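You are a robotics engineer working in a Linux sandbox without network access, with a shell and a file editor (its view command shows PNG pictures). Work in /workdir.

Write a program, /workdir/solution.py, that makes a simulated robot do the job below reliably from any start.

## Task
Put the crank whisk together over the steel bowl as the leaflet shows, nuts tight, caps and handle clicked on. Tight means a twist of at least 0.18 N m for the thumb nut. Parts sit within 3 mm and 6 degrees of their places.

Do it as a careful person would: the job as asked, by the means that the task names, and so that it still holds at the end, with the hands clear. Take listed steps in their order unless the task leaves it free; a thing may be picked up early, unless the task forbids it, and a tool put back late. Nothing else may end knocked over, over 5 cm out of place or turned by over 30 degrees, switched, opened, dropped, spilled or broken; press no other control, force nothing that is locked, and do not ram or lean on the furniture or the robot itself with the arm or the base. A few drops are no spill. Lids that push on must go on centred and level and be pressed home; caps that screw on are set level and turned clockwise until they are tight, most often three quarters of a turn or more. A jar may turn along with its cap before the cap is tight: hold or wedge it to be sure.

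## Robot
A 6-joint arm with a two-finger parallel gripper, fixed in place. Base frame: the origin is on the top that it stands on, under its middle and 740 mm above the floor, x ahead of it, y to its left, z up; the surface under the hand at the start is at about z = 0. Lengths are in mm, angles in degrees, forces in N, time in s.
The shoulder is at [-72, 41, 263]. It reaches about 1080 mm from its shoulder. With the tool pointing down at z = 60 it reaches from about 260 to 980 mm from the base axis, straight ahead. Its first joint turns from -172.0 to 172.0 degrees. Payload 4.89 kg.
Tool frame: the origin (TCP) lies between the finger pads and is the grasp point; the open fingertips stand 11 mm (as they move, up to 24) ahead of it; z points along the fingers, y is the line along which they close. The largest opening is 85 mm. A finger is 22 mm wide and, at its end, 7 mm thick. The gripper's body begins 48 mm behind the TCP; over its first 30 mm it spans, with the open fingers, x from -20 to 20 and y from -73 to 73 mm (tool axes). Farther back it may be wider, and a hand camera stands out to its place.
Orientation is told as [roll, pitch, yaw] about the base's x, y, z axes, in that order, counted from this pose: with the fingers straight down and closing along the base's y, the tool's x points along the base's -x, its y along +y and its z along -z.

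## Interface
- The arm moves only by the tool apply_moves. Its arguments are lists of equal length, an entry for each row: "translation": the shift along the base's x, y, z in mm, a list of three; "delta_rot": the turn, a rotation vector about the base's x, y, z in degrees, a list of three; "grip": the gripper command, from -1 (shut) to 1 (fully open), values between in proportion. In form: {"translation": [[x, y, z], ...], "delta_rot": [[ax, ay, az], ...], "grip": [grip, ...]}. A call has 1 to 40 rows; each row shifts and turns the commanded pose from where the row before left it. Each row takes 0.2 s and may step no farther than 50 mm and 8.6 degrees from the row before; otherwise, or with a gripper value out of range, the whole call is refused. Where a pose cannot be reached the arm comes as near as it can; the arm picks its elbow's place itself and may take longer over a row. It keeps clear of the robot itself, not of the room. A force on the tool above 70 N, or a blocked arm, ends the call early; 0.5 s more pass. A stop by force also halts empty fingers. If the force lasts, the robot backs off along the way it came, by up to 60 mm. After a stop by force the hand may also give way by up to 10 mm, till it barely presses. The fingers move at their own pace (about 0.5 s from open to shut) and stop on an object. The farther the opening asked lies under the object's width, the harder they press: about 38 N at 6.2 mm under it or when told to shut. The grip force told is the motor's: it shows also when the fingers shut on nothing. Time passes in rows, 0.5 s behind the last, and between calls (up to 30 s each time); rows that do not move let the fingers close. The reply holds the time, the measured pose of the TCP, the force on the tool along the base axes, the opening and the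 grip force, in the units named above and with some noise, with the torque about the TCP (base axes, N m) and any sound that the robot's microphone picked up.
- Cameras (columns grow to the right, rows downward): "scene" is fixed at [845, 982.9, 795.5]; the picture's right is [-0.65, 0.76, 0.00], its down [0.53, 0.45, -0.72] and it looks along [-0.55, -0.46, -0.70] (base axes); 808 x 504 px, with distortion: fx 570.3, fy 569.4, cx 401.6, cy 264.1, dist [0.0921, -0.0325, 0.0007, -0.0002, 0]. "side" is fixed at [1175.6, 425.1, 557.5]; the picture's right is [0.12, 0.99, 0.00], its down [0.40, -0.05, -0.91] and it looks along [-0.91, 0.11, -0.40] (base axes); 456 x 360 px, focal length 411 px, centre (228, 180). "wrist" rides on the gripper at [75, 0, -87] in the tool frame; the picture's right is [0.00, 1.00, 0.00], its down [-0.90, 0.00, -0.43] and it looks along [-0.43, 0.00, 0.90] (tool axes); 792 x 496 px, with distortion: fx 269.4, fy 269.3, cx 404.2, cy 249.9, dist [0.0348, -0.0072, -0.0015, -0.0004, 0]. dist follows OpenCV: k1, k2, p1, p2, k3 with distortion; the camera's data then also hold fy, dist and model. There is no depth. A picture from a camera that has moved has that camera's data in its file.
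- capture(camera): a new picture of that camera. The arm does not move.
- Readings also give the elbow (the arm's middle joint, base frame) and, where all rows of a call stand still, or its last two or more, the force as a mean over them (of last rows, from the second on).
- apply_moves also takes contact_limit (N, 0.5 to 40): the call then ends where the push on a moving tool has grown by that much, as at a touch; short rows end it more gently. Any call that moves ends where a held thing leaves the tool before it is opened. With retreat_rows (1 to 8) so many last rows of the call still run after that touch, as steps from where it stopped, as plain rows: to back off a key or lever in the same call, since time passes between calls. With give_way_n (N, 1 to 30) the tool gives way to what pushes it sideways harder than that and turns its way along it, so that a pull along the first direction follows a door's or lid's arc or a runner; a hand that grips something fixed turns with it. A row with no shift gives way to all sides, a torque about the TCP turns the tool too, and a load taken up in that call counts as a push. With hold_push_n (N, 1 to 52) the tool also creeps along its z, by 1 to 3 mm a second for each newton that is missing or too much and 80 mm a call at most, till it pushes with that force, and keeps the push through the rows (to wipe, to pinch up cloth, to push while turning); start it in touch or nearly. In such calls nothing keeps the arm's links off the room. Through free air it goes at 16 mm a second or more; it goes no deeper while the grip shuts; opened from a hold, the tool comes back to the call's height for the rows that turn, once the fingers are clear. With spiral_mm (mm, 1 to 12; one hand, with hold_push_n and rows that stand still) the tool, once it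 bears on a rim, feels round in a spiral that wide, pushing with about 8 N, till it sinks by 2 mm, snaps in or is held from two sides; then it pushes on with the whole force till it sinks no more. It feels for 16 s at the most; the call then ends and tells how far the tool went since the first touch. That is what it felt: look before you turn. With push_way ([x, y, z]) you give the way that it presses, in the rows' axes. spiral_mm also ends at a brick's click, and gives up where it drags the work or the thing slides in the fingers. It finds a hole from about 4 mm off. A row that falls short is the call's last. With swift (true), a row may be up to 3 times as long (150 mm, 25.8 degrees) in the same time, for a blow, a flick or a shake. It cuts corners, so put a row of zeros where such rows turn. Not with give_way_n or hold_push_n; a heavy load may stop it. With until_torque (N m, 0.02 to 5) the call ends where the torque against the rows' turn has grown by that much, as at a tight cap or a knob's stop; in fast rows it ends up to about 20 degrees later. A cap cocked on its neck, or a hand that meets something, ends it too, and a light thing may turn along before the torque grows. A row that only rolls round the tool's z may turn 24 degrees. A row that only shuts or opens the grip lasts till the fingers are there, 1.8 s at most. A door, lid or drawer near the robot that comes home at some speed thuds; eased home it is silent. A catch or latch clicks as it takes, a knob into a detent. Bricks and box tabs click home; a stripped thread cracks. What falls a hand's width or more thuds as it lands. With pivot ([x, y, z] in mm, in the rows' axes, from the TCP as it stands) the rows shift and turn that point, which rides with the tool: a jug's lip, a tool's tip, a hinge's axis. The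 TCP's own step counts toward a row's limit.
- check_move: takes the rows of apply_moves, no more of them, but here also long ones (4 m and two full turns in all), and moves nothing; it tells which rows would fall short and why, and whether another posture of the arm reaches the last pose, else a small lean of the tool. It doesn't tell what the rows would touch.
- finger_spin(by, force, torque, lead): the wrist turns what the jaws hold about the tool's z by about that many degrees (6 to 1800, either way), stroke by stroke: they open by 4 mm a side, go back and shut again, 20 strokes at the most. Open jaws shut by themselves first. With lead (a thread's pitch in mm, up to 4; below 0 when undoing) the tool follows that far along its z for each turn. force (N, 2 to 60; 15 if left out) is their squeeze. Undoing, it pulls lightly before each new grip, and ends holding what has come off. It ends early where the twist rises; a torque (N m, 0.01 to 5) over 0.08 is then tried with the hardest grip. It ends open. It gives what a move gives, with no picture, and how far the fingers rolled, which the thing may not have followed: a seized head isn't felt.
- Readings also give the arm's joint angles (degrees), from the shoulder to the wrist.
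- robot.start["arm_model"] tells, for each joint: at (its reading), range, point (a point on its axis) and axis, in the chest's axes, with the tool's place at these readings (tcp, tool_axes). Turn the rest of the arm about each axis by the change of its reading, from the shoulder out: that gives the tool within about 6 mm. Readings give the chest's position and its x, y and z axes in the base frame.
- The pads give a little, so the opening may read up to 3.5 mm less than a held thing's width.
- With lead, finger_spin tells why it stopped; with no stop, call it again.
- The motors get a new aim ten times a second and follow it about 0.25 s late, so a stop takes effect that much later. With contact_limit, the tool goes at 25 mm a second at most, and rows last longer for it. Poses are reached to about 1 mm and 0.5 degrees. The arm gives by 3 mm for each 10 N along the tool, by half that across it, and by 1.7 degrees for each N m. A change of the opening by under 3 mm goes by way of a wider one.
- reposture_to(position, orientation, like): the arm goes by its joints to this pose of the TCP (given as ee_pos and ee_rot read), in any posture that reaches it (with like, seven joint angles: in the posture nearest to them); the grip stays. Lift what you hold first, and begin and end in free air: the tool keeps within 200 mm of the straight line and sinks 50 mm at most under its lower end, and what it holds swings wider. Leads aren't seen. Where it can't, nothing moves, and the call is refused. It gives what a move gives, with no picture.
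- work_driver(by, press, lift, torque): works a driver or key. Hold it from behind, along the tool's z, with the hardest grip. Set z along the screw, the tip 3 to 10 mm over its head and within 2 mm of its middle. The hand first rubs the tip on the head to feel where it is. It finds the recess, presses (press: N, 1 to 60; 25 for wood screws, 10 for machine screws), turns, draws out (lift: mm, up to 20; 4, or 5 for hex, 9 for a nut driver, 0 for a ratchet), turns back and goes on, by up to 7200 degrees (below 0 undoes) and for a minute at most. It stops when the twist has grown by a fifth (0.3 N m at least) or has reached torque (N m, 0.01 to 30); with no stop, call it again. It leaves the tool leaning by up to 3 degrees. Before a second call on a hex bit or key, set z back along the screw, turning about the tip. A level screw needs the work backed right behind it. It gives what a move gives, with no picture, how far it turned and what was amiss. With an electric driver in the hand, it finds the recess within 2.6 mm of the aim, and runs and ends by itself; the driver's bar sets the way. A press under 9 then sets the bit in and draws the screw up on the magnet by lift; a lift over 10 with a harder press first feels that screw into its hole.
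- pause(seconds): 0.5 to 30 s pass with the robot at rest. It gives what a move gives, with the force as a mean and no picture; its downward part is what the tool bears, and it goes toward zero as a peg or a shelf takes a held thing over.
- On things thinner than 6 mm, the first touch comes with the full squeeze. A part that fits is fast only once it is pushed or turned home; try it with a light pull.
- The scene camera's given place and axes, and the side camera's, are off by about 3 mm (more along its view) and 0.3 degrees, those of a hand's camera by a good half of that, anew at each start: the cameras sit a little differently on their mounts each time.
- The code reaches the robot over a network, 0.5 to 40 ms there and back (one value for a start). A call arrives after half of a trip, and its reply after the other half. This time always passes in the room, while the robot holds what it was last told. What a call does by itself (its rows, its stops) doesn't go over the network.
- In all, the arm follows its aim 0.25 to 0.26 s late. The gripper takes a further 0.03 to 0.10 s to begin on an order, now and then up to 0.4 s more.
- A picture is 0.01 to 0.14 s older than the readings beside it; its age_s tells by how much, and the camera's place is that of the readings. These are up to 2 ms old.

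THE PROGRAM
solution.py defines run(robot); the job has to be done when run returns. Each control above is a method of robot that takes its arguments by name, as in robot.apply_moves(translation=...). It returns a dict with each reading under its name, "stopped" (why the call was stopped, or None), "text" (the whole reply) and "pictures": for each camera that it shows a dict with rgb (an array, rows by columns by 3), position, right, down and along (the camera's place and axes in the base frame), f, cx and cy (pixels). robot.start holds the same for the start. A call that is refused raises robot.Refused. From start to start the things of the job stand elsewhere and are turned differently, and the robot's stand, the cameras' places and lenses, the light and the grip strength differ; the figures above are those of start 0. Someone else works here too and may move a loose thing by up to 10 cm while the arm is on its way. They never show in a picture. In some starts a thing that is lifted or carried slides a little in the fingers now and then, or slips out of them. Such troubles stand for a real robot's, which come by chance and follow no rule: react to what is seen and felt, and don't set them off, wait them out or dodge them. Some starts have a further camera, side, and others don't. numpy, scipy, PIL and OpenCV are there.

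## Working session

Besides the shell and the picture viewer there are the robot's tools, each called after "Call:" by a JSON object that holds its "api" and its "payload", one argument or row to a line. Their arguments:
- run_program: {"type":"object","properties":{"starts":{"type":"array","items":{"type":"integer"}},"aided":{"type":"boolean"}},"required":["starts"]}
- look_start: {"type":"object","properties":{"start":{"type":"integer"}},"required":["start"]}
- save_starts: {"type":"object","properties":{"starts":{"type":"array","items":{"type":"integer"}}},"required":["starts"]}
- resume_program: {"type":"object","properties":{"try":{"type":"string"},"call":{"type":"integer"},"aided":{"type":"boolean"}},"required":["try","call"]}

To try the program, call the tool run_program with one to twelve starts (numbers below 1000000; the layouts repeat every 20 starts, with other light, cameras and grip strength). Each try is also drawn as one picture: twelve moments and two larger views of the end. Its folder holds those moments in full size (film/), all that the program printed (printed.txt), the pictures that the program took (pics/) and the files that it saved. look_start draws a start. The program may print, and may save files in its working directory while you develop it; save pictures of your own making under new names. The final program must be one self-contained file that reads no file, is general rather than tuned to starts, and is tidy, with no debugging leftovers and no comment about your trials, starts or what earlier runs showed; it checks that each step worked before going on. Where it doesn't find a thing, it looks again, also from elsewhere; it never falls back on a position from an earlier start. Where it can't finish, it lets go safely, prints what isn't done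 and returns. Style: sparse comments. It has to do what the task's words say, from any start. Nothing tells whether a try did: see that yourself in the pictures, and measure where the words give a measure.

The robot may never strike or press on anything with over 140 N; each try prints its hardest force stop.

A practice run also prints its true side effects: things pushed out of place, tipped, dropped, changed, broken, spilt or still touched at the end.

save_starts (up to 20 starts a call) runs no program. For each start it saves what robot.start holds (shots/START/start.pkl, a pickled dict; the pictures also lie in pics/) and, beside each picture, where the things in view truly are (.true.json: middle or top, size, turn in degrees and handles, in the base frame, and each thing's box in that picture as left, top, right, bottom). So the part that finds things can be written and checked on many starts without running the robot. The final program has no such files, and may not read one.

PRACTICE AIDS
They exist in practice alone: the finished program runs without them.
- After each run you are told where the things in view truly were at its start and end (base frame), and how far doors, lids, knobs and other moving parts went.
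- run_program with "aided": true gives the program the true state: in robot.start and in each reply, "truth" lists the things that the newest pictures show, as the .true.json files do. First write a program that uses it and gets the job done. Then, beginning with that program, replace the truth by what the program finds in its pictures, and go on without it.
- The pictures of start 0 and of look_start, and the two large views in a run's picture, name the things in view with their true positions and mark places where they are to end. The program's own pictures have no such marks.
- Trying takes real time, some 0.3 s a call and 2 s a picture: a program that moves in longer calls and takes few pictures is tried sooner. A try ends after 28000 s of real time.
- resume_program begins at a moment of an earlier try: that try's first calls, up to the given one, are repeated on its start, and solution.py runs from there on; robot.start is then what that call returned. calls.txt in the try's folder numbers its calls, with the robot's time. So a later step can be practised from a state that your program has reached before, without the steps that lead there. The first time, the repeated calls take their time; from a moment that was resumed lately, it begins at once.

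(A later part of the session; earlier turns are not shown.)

```bash
cd /workdir && cat src/c_vision.py src/d_finding.py
```

```text
# ---------------------------------------------------------------- pictures

class View:
    """A picture with its camera; a hand camera's place follows from the tool's pose and the mount."""

    def __init__(self, picture, tool=None, width=0.0, mount=None):
        self.rgb = np.ascontiguousarray(picture["rgb"])
        self.focal = np.array([picture["f"], picture.get("fy", picture["f"])])
        self.centre = np.array([picture["cx"], picture["cy"]])
        self.dist = np.array(picture.get("dist", np.zeros(5)), float)
        self.fixed = Pose(picture["position"], np.c_[picture["right"], picture["down"], picture["along"]])
        self.tool, self.mount, self.width, self.labels = tool, mount, width, None

    @property
    def hand(self):
        return [] if self.tool is None else [solid.moved(self.tool) for solid in finger_solids(self.width) + knuckle_solids(self.width)]

    @property
    def camera(self):
        return self.fixed if self.tool is None else self.tool @ self.mount

    def project(self, points, camera=None):
        c = (camera or self.camera).into(points)
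        x, y = (np.clip(c[..., i] / np.maximum(c[..., 2], 1e-3), -1.9, 1.9) for i in (0, 1))
        k1, k2, p1, p2 = self.dist[:4]
        r2 = x * x + y * y
        gain = 1 + k1 * r2 + k2 * r2 * r2
        return self.centre + self.focal * np.stack([x * gain + 2 * p1 * x * y + p2 * (r2 + 2 * x * x),
                                                    y * gain + p1 * (r2 + 2 * y * y) + 2 * p2 * x * y], -1)

    def rays(self, pixels):
        pixels = np.asarray(pixels, float)
        plain = cv2.undistortPoints(((pixels - self.centre) / self.focal).reshape(-1, 1, 2), np.eye(3), self.dist)
        return unit(np.c_[plain[:, 0], np.ones(len(plain))] @ self.camera.R.T).reshape(*pixels.shape[:-1], 3)

    def at_height(self, pixels, z):
        rays, eye = self.rays(pixels), self.camera.p
        return eye + rays * ((z - eye[2]) / np.minimum(rays[..., 2], -1e-3))[..., None]

    def shows(self, points, solids=(), border=3):
        uv = self.project(points)
        inside = ((uv > border) & (uv < np.array(self.rgb.shape[1::-1]) - 1 - border)).all(-1)
        return inside & ~hidden_by([*self.hand, *solids], points, self.camera.p)

    def contrast(self):
        """Brightness and two stretched colour differences."""
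        mix = np.array([[0.3, 0.5, 0.2], [1.0, -1.0, 0.0], [0.3, 0.3, -0.6]], np.float32)
        return cv2.transform(self.rgb.astype(np.float32), mix)


def sample(image, pixels):
    grid = np.asarray(pixels, np.float32).reshape(-1, 2)
    padded = np.pad(grid, ((0, -len(grid) % 512), (0, 0))).reshape(-1, 512, 2)
    if not len(grid):
        return np.zeros((*np.shape(pixels)[:-1], *image.shape[2:]), np.float32)
    values = cv2.remap(image, padded, None, cv2.INTER_LINEAR, borderMode=cv2.BORDER_REPLICATE)
    return values.reshape(-1, *image.shape[2:])[:len(grid)].reshape(*np.shape(pixels)[:-1], *image.shape[2:])


class Trace:
    """A shape's outline in one view, with the picture's edge strength across each of its samples."""
    STEP = 0.5

    def __init__(self, view, shape, pose, solids, reach, creases=False):
        place, tangent, out = shape.outline(pose.into(view.camera.p), creases)
        own = [solid.moved(pose) for solid in shape.cover]
        seen = view.shows(pose.out(place + 0.8 * out), [*own, *solids])
        self.view, self.place, self.share = view, place[seen], seen.mean() if len(seen) else 0.0
        points = pose.out(self.place)
        self.pixel = view.project(points)
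        ahead = unit(view.project(points + 0.1 * tangent[seen] @ pose.R.T) - self.pixel)
        normal = ahead[:, ::-1] * [1, -1]
        outward = view.project(points + 0.1 * out[seen] @ pose.R.T) - self.pixel
        self.normal = normal * np.where((normal * outward).sum(1) < 0, -1, 1)[:, None]
        self.offsets = np.arange(-reach - 1, reach + 1.01, self.STEP)
        across = self.pixel[:, None] + self.offsets[:, None] * self.normal[:, None]
        image = view.contrast()
        profile = sum(sample(image, across + s * ahead[:, None]) for s in (-1, 0, 1)) / 3
        self.strength = norm(ndimage.gaussian_filter1d(profile, 1.3, axis=1, order=1, mode="nearest")) / self.STEP

    def shift(self, pose, camera=None):
        """How far the samples lie outside their first places, in pixels, at another pose."""
        return ((self.view.project(pose.out(self.place), camera) - self.pixel) * self.normal).sum(-1)

    def slopes(self, pose, ways):
        return 20 * np.array([self.shift(pose.nudged(0.05 * way)) for way in ways]).T

    def score(self, shifts):
        index = np.clip(np.rint((shifts - self.offsets[0]) / self.STEP).astype(int), 0, len(self.offsets) - 1)
        s = self.strength[np.arange(len(self.place)), index]
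        return (s / (s + 8)).sum(-1)

    def nearest_edges(self, spread):
        """The offset of the likeliest edge at each sample, and its weight."""
        s = self.strength
        peak = (s[:, 1:-1] >= s[:, :-2]) & (s[:, 1:-1] > s[:, 2:])
        worth = peak * np.sqrt(s[:, 1:-1]) * np.exp(-0.5 * (self.offsets[1:-1] / spread) ** 2)
        rows, best = np.arange(len(s)), worth.argmax(1) + 1
        a, b, c = s[rows, best - 1], s[rows, best], s[rows, best + 1]
        fine = np.clip(0.5 * (a - c) / np.minimum(a - 2 * b + c, -1e-6), -1, 1)
        return self.offsets[best] + fine * self.STEP, peak.any(1) * b ** 2 / (b ** 2 + 16)


def robust_step(jacobian, offsets, weights, scale, prior, gone=0.0):
    step = np.zeros(jacobian.shape[1])
    for width in (4 * scale, 2 * scale, scale, scale):
        w = weights / (1 + ((offsets - jacobian @ step) / width) ** 2) ** 2
        step = np.linalg.solve(jacobian.T @ (w[:, None] * jacobian) + np.diag(prior), jacobian.T @ (w * offsets) - prior * gone)
    return step


SLIDE = np.eye(6)[:2]
SLIDE_TURN = np.eye(6)[[0, 1, 5]]
SHIFT = np.eye(6)[:3]
FREE = np.eye(6)


def slides(*directions):
    return np.c_[np.array(directions), np.zeros((len(directions), 3))]


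def swings(*axes, lever=ZERO):
    """Turns about a pivot from which the shape's origin lies at lever."""
    return np.c_[np.radians(np.cross(axes, lever)), axes]


def fit(shape, pose, views, ways, solids=(), search=0.0, creases=False, doubt=10.0):
    """Moves a shape along the given twists, by about doubt at most, till its outline lies on the pictures' edges.

    Returns the pose and the share of the outline that is matched."""
    def traces(reach):
        found = [Trace(view, shape, pose, solids, reach, creases) for view in views]
        found = [trace for trace in found if len(trace.place)]
        return found, [trace.slopes(pose, ways) for trace in found]

    if search:
        nearest = min(norm(view.camera.p - pose.p) for view in views)
        pitch = nearest / views[0].focal[0]
        found, slopes = traces(np.ceil(1.5 * search / pitch) + 2)
        steps = np.linspace(-search, search, 2 * int(min(np.ceil(search / pitch), 16)) + 1)
        grid = np.array(list(itertools.product(steps, steps)))
        grid = grid[norm(grid) <= search + 1e-6]
        if found:
            worth = sum(trace.score(grid @ slope[:, :2].T) for trace, slope in zip(found, slopes))
            worth *= 1 - 0.08 * (norm(grid) / search) ** 2
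            pose = pose.nudged(grid[worth.argmax()] @ ways[:2])
    matched, gone = 0.0, np.zeros(len(ways))
    for spread in (3.0, 2.0, 1.2, 1.0):
        found, slopes = traces(np.ceil(2 * spread))
        if sum(len(trace.place) for trace in found) < 12:
            return pose, 0.0
        offsets, weights = np.hstack([trace.nearest_edges(spread) for trace in found])
        jacobian = np.c_[np.vstack(slopes), np.ones(len(offsets))]
        prior = len(offsets) * np.r_[0.006 / np.square(doubt) * np.ones(len(ways)), 0.02]
        step = robust_step(jacobian, offsets, weights, 0.5 * spread, prior, np.r_[gone, 0])
        pose, gone = pose.nudged(step[:-1] @ ways), gone + step[:-1]
        matched = np.mean(weights * (np.abs(offsets - jacobian @ step) < 0.8))
    return pose, matched


def calibrate(mount, views, things):
    """Finds how the hand camera sits on the tool from several views of upright things; changes mount and their poses."""
    for spread in (4.0, 3.0, 2.0, 1.2, 1.0, 1.0):
        blocks, edges = [], []
        for index, thing in enumerate(things):
            others = [solid for other in things if other is not thing for solid in other.cover]
            for trace in (Trace(view, thing.shape, thing.pose, others, np.ceil(2 * spread)) for view in views):
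                if len(trace.place):
                    block = np.zeros((len(trace.place), 6 + 4 * len(things)))
                    block[:, :6] = 20 * np.array([trace.shift(thing.pose, trace.view.tool @ mount.nudged(0.05 * way)) for way in FREE]).T
                    block[:, 6 + 4 * index:10 + 4 * index] = np.c_[trace.slopes(thing.pose, SLIDE_TURN), np.ones(len(block))]
                    blocks.append(block)
                    edges.append(trace.nearest_edges(spread))
        step = robust_step(np.vstack(blocks), *np.hstack(edges), 0.5 * spread, np.r_[0.1, 0.1, 0.1, 5, 5, 5, [0.02, 0.02, 0.02, 5] * len(things)])
        better = mount.nudged(step[:6])
        mount.p, mount.R = better.p, better.R
        for thing, own in zip(things, step[6:].reshape(-1, 4)):
            thing.pose = thing.pose.nudged(own[:3] @ SLIDE_TURN)


# ---------------------------------------------------------------- finding things by their colours

UNSEEN, WOOD, BEECH, TEAL, BLUE, RED, ORANGE, YELLOW, PALE, DARK, OTHER = range(11)


def tints(rgb):
    r, g, b = np.log(cv2.GaussianBlur(rgb.astype(np.float32), (0, 0), 0.6) + 6).transpose(2, 0, 1)
    return np.dstack([r - g, b - g, g])


def table_tint(views, middle):
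    """The table's colour as this camera renders it."""
    points = middle + sheet_of((-300, 300), (-300, 300), 0, 13)
    seen = np.vstack([sample(tints(view.rgb), view.project(points[view.shows(points)])) for view in views])
    warmth = seen[:, 0] - seen[:, 1]
    return np.median(seen[warmth >= np.percentile(warmth, 45)], axis=0) * np.float32([1, 1, 0])


def label_colours(view, tint):
    """Gives each pixel of the view a colour name, judged against the table's colour and brightness."""
    a, b, light = (tints(view.rgb) - tint).transpose(2, 0, 1)
    wood = (np.abs(a) < 0.055) & (np.abs(b + 0.01) < 0.09)

    def spread(image):
        small = cv2.resize(image.astype(np.float32), None, fx=0.125, fy=0.125, interpolation=cv2.INTER_AREA)
        return cv2.GaussianBlur(small, (0, 0), 4) + 0.02 * cv2.GaussianBlur(small, (0, 0), 25)

    shade = light - cv2.resize((spread(light * wood) + 1e-5 * np.median(light)) / (spread(wood) + 1e-5), light.shape[::-1])
    tests = {BLUE: (b > 0.48) & (a < -0.25), TEAL: a < -0.45, RED: (a > 0.6) & (b > -0.12), ORANGE: a > 0.32, YELLOW: b < -0.42,
             DARK: (shade < -0.5) & (b > 0.06), PALE: (b > 0.09) & (a < -0.04), BEECH: (a > 0.065) & (b < -0.06), WOOD: wood}
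    view.labels = np.select(list(tests.values()), list(tests), OTHER).astype(np.uint8)
    height, width = light.shape
    pixels = np.dstack(np.meshgrid(np.arange(1.5, width, 4), np.arange(1.5, height, 4)))
    hand = hidden_by(view.hand, view.camera.p + 400 * view.rays(pixels), view.camera.p).astype(np.uint8)
    view.labels[cv2.resize(cv2.dilate(hand, np.ones((3, 3))), (width, height)) > 0] = UNSEEN
    return view


def sheet_of(x, y, z, gap):
    return np.array([[u, v, z] for u in np.linspace(*x, int(np.ptp(x) / gap) + 2) for v in np.linspace(*y, int(np.ptp(y) / gap) + 2)])


def frame_of(x, y, z):
    points = sheet_of((-x, x), (-y, y), z, 30)
    return points[(np.abs(points[:, :2]) > [x - 1, y - 1]).any(1)]


def hoops(*sizes):
    return np.vstack([radius * circle(int(np.clip(radius, 3, 16))) + z * Z for radius, z in sizes])


def spins(step, period=360):
    return [upright(ZERO, yaw) for yaw in np.arange(0, period, step)]


def whisk_height(tilt):
    """How high the flange of a whisk is whose wires rest on the table."""
    return 81.5 * np.cos(np.radians(tilt)) + 17.5


def whisk_rests():
    return [upright(112 * Z)] + [along(whisk_height(tilt) * Z, turn(tilt * heading(yaw)) @ Z)
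                                 for tilt, step in ((85, 9), (80, 12), (55, 24), (18, 45)) for yaw in range(0, 360, step)]


class Looks:
    """A thing's colours, points in it that show them, points round it that do not, and the ways it may rest."""

    def __init__(self, colours, inner, outer, rests=(Pose(),), stride=1):
        self.colours = tuple(float(colours.get(label, 0)) for label in range(OTHER + 1))
        self.inner, self.outer, self.rests, self.stride = np.vstack(inner), np.vstack(outer), rests, stride


GREY, BLACK, PRINT = {PALE: 1, DARK: 1}, {DARK: 1, PALE: 0.3}, {label: 1 for label in range(TEAL, OTHER + 1)}
LOOKS = {
    "stand": Looks({TEAL: 1}, [frame_of(147, 62, 18)], [frame_of(166, 81, 18)], spins(3, 180), 2),
    "rack": Looks({BEECH: 1}, [frame_of(117, 27, 108), frame_of(117, 33, 6)], [frame_of(135, 44, 108), frame_of(135, 51, 6)],
                  spins(4, 180), 2),
    "bowl": Looks(GREY, [hoops((92, 102), (50, 102), (60, 30))], [hoops((108, 102), (115, 102), (95, 0))], stride=2),
    "bridge": Looks({PALE: 1}, [frame_of(140, 24, 12), sheet_of((-15, 15), (38, 78), 12, 18)],
                    [frame_of(157, 39, 12), sheet_of((-42, 42), (-8, 8), 6, 90), sheet_of((-30, 30), (55, 75), 12, 70)],
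                    spins(4), 2),
    "leaflet": Looks(PRINT, [SHEET.out(frame_of(204, 70, 0) + 76 * Y)], [SHEET.out(frame_of(222, 70, 0) + 76 * Y)[[*range(6), *range(-6, 0)]],
                                                                         np.outer(np.linspace(-200, 200, 15), X) - 10 * Y],
                     [upright(ZERO, side + yaw) for side in range(0, 360, 90) for yaw in (-4, -2, 0, 2, 4)], 2),
    "funnel": Looks({ORANGE: 1, RED: 0.7}, [hoops((23, 60), (22, 54), (12, 42))], [hoops((36, 60), (36, 54))], [Pose(84 * Z)]),
    "ring": Looks({RED: 1}, [hoops((50, 6))], [hoops((34, 6), (66, 6))]),
    "crank": Looks({RED: 1}, [hoops((22, 6)), [[0, 0, 24]], sheet_of((16, 52), (-3, 3), 42, 8)],
                   [hoops((37, 6)), sheet_of((36, 56), (-14, 14), 42, 30)], spins(10)),
    "whisk": Looks({PALE: 1, DARK: 0.8}, [hoops((21, 2), (10, -8), (3, -60), (6, -78)), np.outer([*range(8, 30, 5), *range(-50, -15, 3)], Z)],
                   [radius * circle(8) + z * Z for radius, z in ((26, 32), (38, 0), (26, -36), (30, -76))], whisk_rests()),
    "spacer": Looks(BLACK, [hoops((7, 6), (7, 18), (7, 36))], [hoops((18, 18), (18, 36))]),
    "nut": Looks({PALE: 1, DARK: 0.5}, [hoops((11, 12), (10, 6))], [hoops((21, 12))]),
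    "gear": Looks({YELLOW: 1}, [hoops((10, 6), (7, 12))], [hoops((21, 6))]),
    "cap": Looks(BLACK, [hoops((4.5, 6), (4.5, 12))], [hoops((14, 12))]),
    "handle": Looks({BEECH: 1}, [hoops((7, 6), (7, 18), (7, 30))], [hoops((18, 18), (18, 30))]),
    "blue cap": Looks({BLUE: 1}, [hoops((6, 6), (6, 12))], [hoops((17, 12))]),
}


def likeness(thing, views, solids):
    """The share of a thing's inner points that show its colours, or None if it is out of sight."""
    looks = LOOKS[thing.kind]
    points = thing.pose.out(looks.inner)
    pixels = [view.project(points[view.shows(points, solids)]).round().astype(int) for view in views]
    shown = np.concatenate([view.labels[uv[:, 1], uv[:, 0]] for view, uv in zip(views, pixels)])
    shown = shown[shown != UNSEEN]
    return np.mean(np.array(looks.colours)[shown] > 0) if len(shown) >= 0.4 * len(points) else None


def apart(thing, obstacles):
    """Whether a thing can be where it seems to be, with these obstacles round it."""
    points = thing.pose.out(LOOKS[thing.kind].inner)
    return obstacles.gap(points.mean(0)[None]) > 1 and (thing.kind != "whisk" or thing.pose.tilt < 8 or obstacles.gap(points) > -4)


def silhouette(view, solids):
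    mask = np.zeros(view.labels.shape, np.uint8)
    for solid in solids:
        points = solid.skin(max(solid.half[:2].max() / 2, 5))
        points = points[view.camera.into(points)[:, 2] > 20]
        if len(points) > 2:
            cv2.fillConvexPoly(mask, cv2.convexHull(view.project(points).round().astype(np.int32)), 1)
    return cv2.dilate(mask, np.ones((5, 5))) > 0


class Search:
    """Gathers the colours of several views on level slices of the space over a rectangle of the table."""
    PITCH, LAYER, MARGIN = 3.0, 6, 96

    def __init__(self, views, frame, half, known=()):
        self.views, self.labels = views, [view.labels.copy() for view in views]
        self.size = 8 * np.ceil(np.array(half) / self.PITCH / 4).astype(int)
        self.frame = frame @ Pose(np.r_[-(self.size - 1) / 2 * self.PITCH, 0])
        self.known, self.slices, self.sums = [], {}, {}
        for view, labels in zip(views, self.labels):
            labels[silhouette(view, [MOUNT_PLATE, BASE_COLUMN]) & (labels != WOOD) & (labels != RED)] = UNSEEN
        for thing in known:
            self.explain(thing)

    def explain(self, thing):
        """Takes the pixels that a known thing accounts for out of the evidence."""
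        own = (np.array(LOOKS[thing.kind].colours) > 0) | (np.arange(OTHER + 1) == OTHER)
        for view, labels in zip(self.views, self.labels):
            mask = silhouette(view, thing.solids)
            labels[mask] *= ~own[labels[mask]]
        self.known.append(thing)
        self.sums = {}

    def evidence(self, colours, layer):
        """For each cell of a slice: the least and the most that the views leave for the share of these colours."""
        if layer not in self.slices:
            x, y = np.meshgrid(*[np.arange(1.5, count, 4) * self.PITCH for count in self.size])
            points = self.frame.out(np.dstack([x, y, np.full(x.shape, layer * self.LAYER)]))
            self.slices[layer] = [np.float32([*view.project(points).transpose(2, 0, 1), view.focal[0] / norm(points - view.camera.p)])
                                  for view in self.views]
        if (colours, layer) not in self.sums:
            tables = np.pad(np.float32([colours, np.arange(OTHER + 1) > 0]), ((0, 0), (0, 255 - OTHER)))
            total = np.zeros((2, *self.size[::-1]), np.float32)
            for coarse, labels in zip(self.slices[layer], self.labels):
                u, v, weight = (cv2.resize(layer_map, tuple(self.size)) for layer_map in coarse)
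                shown = cv2.remap(labels, u, v, cv2.INTER_NEAREST)
                total += [weight * cv2.LUT(shown, table) for table in tables]
            self.sums[colours, layer] = [np.pad((total[0] + 0.08 * doubt) / (total[1] + 0.08), self.MARGIN, constant_values=doubt)
                                         for doubt in (0.0, 0.5)]
        return self.sums[colours, layer]

    def mean(self, looks, points, which):
        cells = np.rint(points[points[:, 2] > -3] / [self.PITCH, self.PITCH, self.LAYER]).astype(int) + [self.MARGIN, self.MARGIN, 0]
        return sum(self.evidence(looks.colours, k)[which][j:j + self.size[1]:looks.stride, i:i + self.size[0]:looks.stride]
                   for i, j, k in cells) / len(cells)

    def candidates(self, kind, least=0.2, most=5):
        """The places that look most like this kind of thing, best first."""
        looks, self.sums = LOOKS[kind], {}
        scores = np.array([np.int16(1000 * (self.mean(looks, rest.out(looks.inner), 0) - self.mean(looks, rest.out(looks.outer), 1)))
                           for rest in looks.rests])
        taken, found = Obstacles([solid for thing in self.known for solid in thing.cover]), []
        reach = int(max(norm(looks.inner[:, :2]).max(), 15) / self.PITCH / looks.stride) + 1
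        for _ in range(8 * most):
            k, j, i = np.unravel_index(scores.argmax(), scores.shape)
            if scores[k, j, i] < 1000 * least or len(found) == most:
                break
            thing = Thing(kind, self.frame @ looks.rests[k].shifted(self.PITCH * looks.stride * np.array([i, j, 0])), scores[k, j, i] / 1000)
            if apart(thing, taken):
                found.append(thing)
            similar = [rest.axis @ looks.rests[k].axis > 0.85 for rest in looks.rests]
            scores[similar, max(j - reach, 0):j + reach + 1, max(i - reach, 0):i + reach + 1] = 0
        return found

    def wood(self, layer):
        share = self.evidence(tuple(float(label == WOOD) for label in range(OTHER + 1)), layer)[0]
        return share[self.MARGIN:-self.MARGIN, self.MARGIN:-self.MARGIN]

    def cluttered(self):
        """Whether something is there that no known thing accounts for."""
        share = self.evidence(tuple(float(label > WOOD) for label in range(OTHER + 1)), 1)[0]
        return cv2.erode(share, np.ones((4, 4))).max() > 0.75

    def doubtful(self):
        """Places that are not seen to be bare table."""
        cells = np.argwhere(cv2.blur(self.wood(1), (3, 3))[12:-12, 12:-12] < 0.5)[:, ::-1] + 12
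        cells = np.unique(cells // 8, axis=0) * 8 + 3.5
        return self.frame.out(np.c_[cells * self.PITCH, np.full(len(cells), 10)])

    def table(self):
        """The middle and the half sizes of the table top."""
        mask = cv2.morphologyEx((self.wood(0) > 0.55).astype(np.uint8), cv2.MORPH_OPEN, np.ones((9, 9)))
        _, patches, stats, _ = cv2.connectedComponentsWithStats(cv2.dilate(mask, np.ones((51, 51))))
        cells = np.argwhere(mask & (patches == 1 + stats[1:, cv2.CC_STAT_AREA].argmax()))[:, ::-1]
        middle, size, angle = cv2.minAreaRect(np.float32(cells * self.PITCH))
        return self.frame @ upright([*middle, 0], angle), np.array(size) / 2
```

```bash
cd /workdir && cat src/e_arm.py src/f_room.py src/g_scene.py
```

```text
# ---------------------------------------------------------------- the arm

SHOULDER = np.array([60.0, 0.0, 263.0])
UPPER_ARM, FOREARM, WRIST_ASIDE, WRIST_AHEAD, HAND_LENGTH = 425.0, 392.0, 134.0, 100.0, 242.0
JOINT_RANGE = np.array([[-168, 168], [-90, 110], [12, 161], [-60, 268], [18, 162], [-171, 171]])
MOUNT_PLATE = box((-115, 160), (-215, 135), (0, 100))
BASE_COLUMN = rod(78, 100, 335, SHOULDER[0])
POLE = rod(35, 100, 1200, -85, -170)


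def posture(tool):
    """The joint angles for a pose of the tool, elbow up, or None if it is out of range."""
    wrist = tool.p - HAND_LENGTH * tool.axis - SHOULDER
    if np.hypot(*wrist[:2]) < WRIST_ASIDE + 15:
        return None
    swing = bearing(wrist) - np.degrees(np.arcsin(WRIST_ASIDE / np.hypot(*wrist[:2])))
    out, left = heading(swing), heading(swing + 90)
    ahead = unit(cross(tool.axis, left))
    x, z = (wrist - WRIST_AHEAD * ahead) @ np.c_[out, Z]
    bend = np.arccos(np.clip((x * x + z * z - UPPER_ARM ** 2 - FOREARM ** 2) / (2 * UPPER_ARM * FOREARM), -1, 1))
    lift = np.arctan2(x, z) - np.arctan2(FOREARM * np.sin(bend), UPPER_ARM + FOREARM * np.cos(bend))
    q = np.degrees([np.radians(swing), lift, bend, lift + bend - np.arctan2(-ahead[2], ahead @ out), np.arccos(tool.axis @ left),
                    np.arctan2(tool.R[:, 0] @ cross(ahead, tool.axis), -tool.R[:, 0] @ ahead)])
    return q if ((q >= JOINT_RANGE[:, 0]) & (q <= JOINT_RANGE[:, 1])).all() else None


def skeleton(q):
    """The tool's pose at these joint angles, and balls (x, y, z, radius) along the upper arm, forearm and wrist."""
    out, left = heading(q[0]), heading(q[0] + 90)
    pitch = q[1] + q[2] - q[3]
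    upper, fore, ahead, down = (out * np.sin(a) + Z * np.cos(a) for a in np.radians([q[1], q[1] + q[2], pitch + 90, pitch + 180]))
    elbow = SHOULDER + UPPER_ARM * upper
    end = elbow + FOREARM * fore
    wrist = end + WRIST_ASIDE * left + WRIST_AHEAD * ahead
    axis = left * np.cos(np.radians(q[4])) + down * np.sin(np.radians(q[4]))
    x = turn(q[5] * axis) @ -ahead

    def balls(a, b, count, radius):
        return np.append(a, radius) + np.outer(np.arange(count) / (count - 1), np.append(b - a, 0))

    return (Pose(wrist + HAND_LENGTH * axis, np.c_[x, cross(axis, x), axis]),
            balls(SHOULDER + 138 * left, elbow + 138 * left, 9, 58), balls(elbow + 7 * left, end + 7 * left, 10, 50),
            np.vstack([balls(end - 10 * left, end + WRIST_ASIDE * left, 4, 50), balls(wrist - 115 * ahead, wrist, 4, 48),
                       balls(wrist - 20 * axis, wrist + 90 * axis, 4, 46)]))


def joint_path(*postures):
    path = []
    for a, b in zip(postures, postures[1:]):
        count = int(np.abs((b - a) * [2, 2, 1.5, 1, 1, 0.7]).max() / 7) + 1
        path += list(np.linspace(a, b, count + 1)[1:])
    return path


def line(a, b, gap=15.0):
    count = int(max(norm(b.p - a.p) / gap, norm(turn_vector(b.R @ a.R.T)) / 8)) + 1
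    return [a.toward(b, (i + 1) / count) for i in range(count)]


class Arm:
    """Turns poses into rows and keeps track of the commanded pose."""

    def __init__(self, robot):
        self.robot, self.reply = robot, robot.start
        self.aim, self.opening, self.heard, self.held = self.tool, self.width, "", None

    @property
    def tool(self):
        return Pose(self.reply["ee_pos"], Rotation.from_euler("xyz", self.reply["ee_rot"], degrees=True).as_matrix() @ DOWN)

    pose = tool

    @property
    def width(self):
        return float(np.clip(self.reply["grip_width"], 0, 85))

    def rows(self, poses):
        """The rows through these poses, rounded as the robot takes them, and where they end."""
        shifts, turns, at = [], [], self.aim
        for pose in poses:
            shifts.append((pose.p - at.p).round(1))
            turns.append(turn_vector(pose.R @ at.R.T).round(2))
            at = at.nudged(np.r_[shifts[-1], turns[-1]])
        grip = float(np.clip(self.opening / 42.5 - 1, -1, 1))
        return dict(translation=np.array(shifts).tolist(), delta_rot=np.array(turns).tolist(), grip=[grip] * len(poses)), at

    def take(self, reply, aim=None):
        self.reply = reply
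        self.heard += reply["text"]
        note(reply)  #D
        self.aim = self.tool if aim is None or reply["stopped"] or norm(aim.p - self.tool.p) > 12 else aim
        if self.held is not None and self.width < 0.6:
            raise Lost(f"the {self.held.kind} slipped out of the fingers")
        return reply

    def send(self, poses, **options):
        rows, end = self.rows(poses)
        return self.take(self.robot.apply_moves(**rows, **options), None if "hold_push_n" in options else end)

    def reaches(self, poses):
        picks = np.unique(np.linspace(0, len(poses) - 1, 40).round().astype(int))
        try:
            verdict = self.robot.check_move(**self.rows([poses[i] for i in picks])[0])
            if verdict.get("would fall short"): log("   short:", verdict["text"][:200])  #D
            return not verdict.get("would fall short")
        except self.robot.Refused:
            return True

    def follow(self, poses, step=36.0, **options):
        """Goes through the poses, easing in and out, at step mm a row."""
        poses = [self.aim, *poses]
        marks = np.cumsum([0] + [max(norm(b.p - a.p) / step, norm(turn_vector(b.R @ a.R.T)) / 8, 1e-6)
                                 for a, b in zip(poses, poses[1:])])
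        count = int(np.ceil(marks[-1])) + (2 if step > 6 else 0)
        pace = np.minimum(np.minimum(np.arange(count) + 0.5, count - np.arange(count) - 0.5) / 2, 1) if step > 6 else np.ones(count)
        places = np.minimum(np.interp(np.cumsum(pace) / pace.sum() * marks[-1], marks, np.arange(len(poses))), len(poses) - 1.000001)
        rows = [poses[int(place)].toward(poses[int(place) + 1], place % 1) for place in places]
        for first in range(0, count, 40):
            batch = rows[first:first + 40]
            stopped = self.send(batch, **options)["stopped"]
            if stopped or norm(self.tool.p - batch[-1].p) > 12 or angle_between(self.tool.axis, batch[-1].axis) > 3:
                raise Trouble(f"the arm stopped on its way ({stopped or 'it fell short'})")

    def feel(self, goal, limit, step=4.0):
        """Goes straight to a pose unless something is in the way; tells whether it got there."""
        return not self.send(line(self.aim, goal, step)[:40], contact_limit=limit)["stopped"] and norm(self.tool.p - goal.p) < 5

    def settle(self, goal, within=0.5):
        """Corrects the pose till the measured one is over the goal."""
        for attempt in range(12):
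            error = self.tool.p - goal.p
            if norm(error[:2]) < within and abs(error[2]) < 2 * within + 0.3 and norm(turn_vector(self.tool.R @ goal.R.T)) < 0.25:
                return
            drift = self.tool.p - self.aim.p
            self.aim = Pose(self.aim.p + np.where(np.abs(drift) > 1.3, 0.8, 0.35) * drift, self.tool.R)
            self.follow([goal.shifted(0.2 * heading(137 * attempt))], step=3)

    def grip(self, opening):
        self.opening = opening
        return self.send([self.aim])

    def press(self, force, rows=5, **options):
        return self.send([self.aim] * rows, hold_push_n=force, push_way=[0, 0, -1], **options)

    def ease(self):
        """Takes the push off the tool."""
        self.follow([self.aim.shifted(0.25 * np.clip(self.reply["force"][2], 0.5, 50) * Z)], step=2)
        self.aim = self.tool


# ---------------------------------------------------------------- keeping clear

def with_margin(gap, margin):
    """A gap less its margin, most of which may be given up where there is no other way."""
    return max(gap - margin, gap / margin - 0.25) if gap > 0 else gap - margin


class Clearance:
    """Tells how far the arm, the hand and its load stay from the table, the robot and the given solids."""
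    BODY, POST = Obstacles([BASE_COLUMN, POLE]), Obstacles([POLE])

    def __init__(self, solids, width, load=None):
        self.obstacles = Obstacles([MOUNT_PLATE, *solids])
        self.fingers, self.hand = hand_skin(round(width))
        self.load = load

    def of_hand(self, tool):
        fingers, hand = tool.out(self.fingers), tool.out(self.hand)
        if fingers[:, 2].min() < 0.7:
            return -1.0
        gap = min(self.obstacles.gap(fingers) - 1, with_margin(self.obstacles.gap(hand), 4), hand[:, 2].min() - 4)
        if self.load is not None:
            load = tool.out(self.load)
            gap = min(gap, self.obstacles.gap(load) - 2, load[:, 2].min() - 2)
        return gap

    def of_arm(self, q):
        tool, upper, fore, wrist = skeleton(q)
        balls = np.vstack([upper[2:], fore, wrist])
        hand = np.vstack([tool.out(self.hand[::5]), *([] if self.load is None else [tool.out(self.load[::5])])])
        outer = np.vstack([np.c_[hand, np.zeros(len(hand))], wrist])
        inner = np.vstack([upper, fore[:5]])
        own = (norm(outer[:, None, :3] - inner[:, :3]) - outer[:, None, 3] - inner[:, 3]).min()
        return min(with_margin(self.obstacles.gap(balls[:, :3], balls[:, 3]), 8), (balls[:, 2] - balls[:, 3]).min() - 8, own,
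                   self.BODY.gap(outer[:, :3], outer[:, 3]), self.POST.gap(balls[3:, :3], balls[3:, 3]))

    def strain(self, poses):
        """How tight a short way is; infinite where it is blocked or out of reach."""
        total, last = 0.0, None
        for tool in poses:
            q = posture(tool)
            if q is None or (last is not None and np.abs(q - last).max() > 45):
                return np.inf
            gap, last = min(self.of_hand(tool), self.of_arm(q)), q
            if gap < 0:
                return np.inf
            total += 12 / (gap + 1) + 4 / (np.abs(q[:, None] - JOINT_RANGE).min() + 3)
        return total / len(poses)

    def route(self, start, goal):
        """Poses from start to goal: by the joints, over raised places where that keeps clearer."""
        first, last = posture(start), posture(goal)
        if first is None or last is None:
            return None
        best, best_cost = None, np.inf
        for height in (None, 200, 270, 340, 420):
            stops = [first, last] if height is None else [first, *self.raised(start, height), *self.raised(goal, height)[::-1], last]
            path = joint_path(*stops)
            cost, poses = float(len(path)), []
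            for q in path:
                if cost >= best_cost:
                    break
                poses.append(skeleton(q)[0])
                gap = min(self.of_hand(poses[-1]), self.of_arm(q))
                lowest = poses[-1].out(self.fingers if self.load is None else self.load)[:, 2].min()
                cost += np.inf if gap < 0 else 1.5 * max(0.0, 28 - gap) + 0.05 * max(0.0, 165 - lowest)
            if cost < best_cost:
                best, best_cost = poses, cost
        return best

    @staticmethod
    def raised(tool, height):
        """Postures that take the tool up to height and into easy reach."""
        offset = flat(tool.p - SHOULDER)
        easy = flat(SHOULDER) + unit(offset) * np.clip(norm(offset), 420, 780) + max(height, tool.p[2]) * Z
        stops = [posture(tool.shifted(min(max(height - tool.p[2], 0), 70) * Z)), posture(Pose(easy, tool.R))]
        return [q for q in stops if q is not None]


# ---------------------------------------------------------------- knowing the table

LARGE = ("stand", "rack", "bowl", "bridge", "leaflet")
STOCK = [*LARGE, "funnel", "ring", "crank", "blue cap", "handle", *2 * ["gear", "whisk", "spacer", "nut", "cap"]]


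class Scene:
    """Where the things are, and the looking that keeps this true."""

    def __init__(self, robot, arm):
        self.robot, self.arm = robot, arm
        self.lens = View(robot.start["pictures"]["wrist"], arm.tool, 85.0)
        self.mount = self.lens.mount = arm.tool.inverse() @ self.lens.fixed
        self.things, self.walls, self.tint, self.table, self.half = [], [], None, None, None

    @property
    def held(self):
        return self.arm.held

    def all(self, kind):
        return [thing for thing in self.things if thing.kind == kind]

    def solids(self, *without):
        return self.walls + [solid for thing in self.things if thing not in (self.held, *without) for solid in thing.solids]

    def cover(self, *without):
        return [MOUNT_PLATE, *[solid for thing in self.things if thing not in without for solid in thing.cover]]

    def picture(self):
        reply = self.robot.capture(camera="wrist")
        view = View(reply["pictures"]["wrist"], self.arm.tool, self.arm.width, self.mount)
        keep(view, self, reply)  #D
        return view if self.tint is None else label_colours(view, self.tint)

    def clearance(self):
        if self.held is None:
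            return Clearance(self.solids(), self.arm.opening)
        return Clearance(self.solids(), self.arm.width, self.held.seat.out(skin_of(self.held.kind)))

    def travel(self, goal):
        """Takes the hand to a pose; tells whether there was a way."""
        path = self.clearance().route(self.arm.aim, goal)
        if path is None or not self.arm.reaches(path):
            return False
        self.arm.follow(path, 36.0 if self.held is None else 26.0)
        return True

    def vantage(self, point, yaw, lean, distance):
        tool = tool_pose(ZERO, yaw, lean)
        camera = tool @ self.mount
        return tool.shifted(point - camera.p - distance * (turn(10 * camera.R[:, 0]) @ camera.axis))

    def inspect(self, points, centres, distance, most, *own):
        """Pictures that between them show the points from near by and from different sides."""
        options = [self.vantage(centre, yaw, lean, distance) for centre in centres for yaw in range(0, 360, 45) for lean in (0, 25)]
        options = [tool for tool in options if posture(tool) is not None]
        cover, sights, worth = self.cover(*own), [], []
        for tool in options:
            self.lens.tool = tool
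            offset = points - self.lens.camera.p
            sights.append(unit(offset))
            worth.append(self.lens.shows(points, cover, 25) * np.minimum(distance / norm(offset), 1) ** 2)
        sights, worth, views = np.array(sights), np.array(worth), []
        self.arm.opening = 85 if self.held is None else self.arm.opening
        clearance = self.clearance()
        while len(views) < most and worth.any():
            now = posture(self.arm.aim)
            trips = [0 if now is None else np.abs(posture(tool) - now).max() for tool in options]
            best = np.argmax(worth.sum(1) / (1 + np.array(trips) / 600))
            if clearance.strain([options[best]]) < 1.2 and self.travel(options[best]):
                views.append(self.picture())
                worth *= 1 - worth[best] * (0.4 + 0.6 * np.exp(((sights * sights[best]).sum(-1) - 1) / 0.1))
            worth[best] = 0
        return views

    def overview(self):
        """High pictures round the place that the scene camera looks at."""
        camera = View(self.robot.start["pictures"]["scene"]).camera
        middle = camera.p - camera.axis * camera.p[2] / camera.axis[2]
        offset = flat(middle - SHOULDER)
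        over = flat(SHOULDER) + unit(offset) * np.clip(norm(offset), 480, 620) + 420 * Z
        self.arm.opening = 85
        self.arm.follow([self.arm.aim.shifted(max(420 - self.arm.aim.p[2], 0) * Z)])
        views = [self.picture() for yaw in (-135, -45, 45, 135) if self.travel(tool_pose(over, bearing(offset) + yaw, 5))]
        if not views:
            raise Trouble("no way to a place to look from")
        self.tint = table_tint(views, middle)
        views = [label_colours(view, self.tint) for view in views]
        for name in {"scene", "side"} & set(self.robot.start["pictures"]):
            view = View(self.robot.capture(camera=name)["pictures"][name])
            views.append(label_colours(view, table_tint([view], middle)))
        self.table, self.half = Search(views, Pose(middle), (950, 950)).table()
        return views

    def raise_walls(self):
        """The room's walls stand at the table's edges behind the leaflet and behind the bowl."""
        self.walls = []
        for thing in self.all("leaflet") + self.all("bowl"):
            place = self.table.into(thing.pose.p)[:2]
            axis = np.argmin(self.half - np.abs(place)) if not self.walls else 1 - axis
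            spans = [(-1500, 1500), (-1500, 1500), (-100, 1500)]
            spans[axis] = sorted(np.sign(place[axis]) * (self.half[axis] + np.array([-30, 300])))
            self.walls.append(box(*spans).moved(self.table))

    def survey(self):
        views = self.overview()
        self.identify(Search(views, self.table, self.half), LARGE)
        if self.missing(LARGE):
            views += self.inspect_all(views, [])
            self.identify(Search(views, self.table, self.half, self.things), LARGE)
        if self.missing(("stand", "bowl", "bridge")):
            raise Trouble(f"not found: {', '.join(self.missing(LARGE))}")
        self.raise_walls()
        views += self.inspect_all(views, self.things)
        for attempt in range(3):
            bridge = self.loose("bridge")[0]
            close = self.inspect(bridge.pose.out(frame_of(60, 29, 12)), [bridge.pose.out(12 * Z)], 205, 4)
            if self.refine(bridge, close[-1:], 10) > 0.25:
                break
            self.seek(bridge)
        close = [view for view in close if (likeness(bridge, [view], self.cover(bridge)) or 0) > 0.7]
        self.refine(bridge, close)
        calibrate(self.mount, [view for view in views[::2] + close if view.tool], [bridge, *self.all("stand")])
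        log("mount", self.mount.p)  #D
        for thing in self.things:
            if thing is not bridge:
                self.refine(thing, views + close, 12)
        self.identify(Search(views + close, self.table, self.half, self.things))

    def inspect_all(self, views, known):
        """Closer pictures of every place that the given views do not show to be bare."""
        points = Search(views, self.table, self.half, known).doubtful()
        points = points[Obstacles([MOUNT_PLATE, *self.solids()]).distances(points).min(0) > 8]
        unknown = box((-1500, 1500), (-1500, 1500), (0, 150))
        self.walls.append(unknown)
        try:
            return self.inspect(points, np.unique(np.round(points / [130, 130, 10]), axis=0) * [130, 130, 10], 350, 8)
        finally:
            self.walls.remove(unknown)

    def missing(self, kinds=STOCK):
        return [kind for kind in dict.fromkeys(kinds) if len(self.all(kind)) < STOCK.count(kind)]

    def refine(self, thing, views, search=0.0, doubt=10.0):
        """Fits a thing that rests on the table to the nearest views; returns the share of its outline that is matched."""
        middle = thing.pose.out(LOOKS[thing.kind].inner)
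        cover = self.cover(thing)
        views = [view for view in views if view.shows(middle, cover).mean() > 0.3]
        blur = [norm(view.camera.p - thing.pose.p) / view.focal[0] * (1 if view.tool else 3) for view in views]
        views = [views[i] for i in np.argsort(blur)[:5] if blur[i] < min(blur) + 1.2]
        if not views or not len(thing.shape.edges):
            return 0.0
        ways = SLIDE_TURN if len(LOOKS[thing.kind].rests) > 1 and thing.pose.tilt < 5 or thing.pose.tilt > 60 else SLIDE
        if thing.kind == "whisk":
            ways = np.r_[SHIFT, swings(*thing.pose.R.T[:2])] if len(views) > 2 else ways if thing.pose.tilt > 60 else SLIDE
        pose, matched = fit(thing.shape, thing.pose, views, ways, cover, search, doubt=doubt)
        if matched > 0.25:
            thing.pose = pose
        return matched

    def look_at(self, thing, count=3):
        points = thing.pose.out(thing.shape.edges[::4, 0])
        return self.inspect(points, [points.mean(0)], 200, count, thing)

    def best_match(self, search, kind):
        """The likeliest thing of a kind, fitted to the pictures, and how sure it is."""
        best, surest = None, 0.0
        for thing in search.candidates(kind, most=10 if kind == "whisk" else 4):
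            matched = 0.6 if kind == "leaflet" else self.refine(thing, search.views, 12 if kind in LARGE else 6)
            sure = thing.score + (2 * matched - 0.5 if kind == "whisk" else max(matched, 0.5 * (kind in LARGE)))
            log("  candidate", kind, thing.pose.p, thing.score, matched)  #D
            if sure > surest:
                best, surest = thing, sure
            if sure > 1.1:
                break
        return best, surest

    def identify(self, search, kinds=STOCK):
        """Adds the missing things that the search shows, the plainest first."""
        for bar in (1.1, 0.75):
            for kind in self.missing(kinds):
                while self.missing([kind]):
                    thing, sure = self.best_match(search, kind)
                    if sure < bar:
                        break
                    self.things.append(thing)
                    search.explain(thing)

    def forget_moved(self, views, middle, span):
        """Drops the loose things near a place that the views no longer show there."""
        near = [thing for thing in self.things if thing.host is None and thing.kind not in ("leaflet", "stand")
                and thing is not self.held and norm(flat(thing.pose.p - middle)) < span]
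        shares = [likeness(thing, views, self.cover(thing)) for thing in near]
        gone = [thing for thing, share in zip(near, shares) if share is not None and share < 0.55]
        log("  gone", [(thing.kind, share) for thing, share in zip(near, shares) if share is not None and share < 0.7])  #D
        self.things = [thing for thing in self.things if thing not in gone]
        return gone

    def refresh(self, middle, span=170.0):
        """Looks anew at the things round a place."""
        middle = flat(middle) + 10 * Z
        views = self.inspect(middle + sheet_of((-span, span), (-span, span), 0, 40), middle + 70 * circle(4), 330, 3)
        if views:
            self.forget_moved(views, middle, span)
            for thing in self.things:
                if thing.host is None and norm(flat(thing.pose.p - middle)) < span:
                    self.refine(thing, views, 6)
            self.identify(Search(views, Pose(flat(middle)), (span + 50, span + 50), self.things))
        return views

    def seek(self, thing):
        """Looks for a thing that is not where it was."""
        self.things.remove(thing)
        self.refresh(thing.pose.p, 130 + norm(LOOKS[thing.kind].inner[:, :2]).max())

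    def loose(self, kind):
        """The parts of this kind that are not built in yet; looks all over the table if none is known."""
        for attempt in range(3):
            found = [thing for thing in self.all(kind) if thing.host is None]
            if found:
                return found
            views = self.overview()
            self.forget_moved(views, self.table.p, np.inf)
            views += self.inspect_all(views, self.things)
            self.identify(Search(views, self.table, self.half, self.things))
        raise Trouble(f"the {kind} is not to be found")
```

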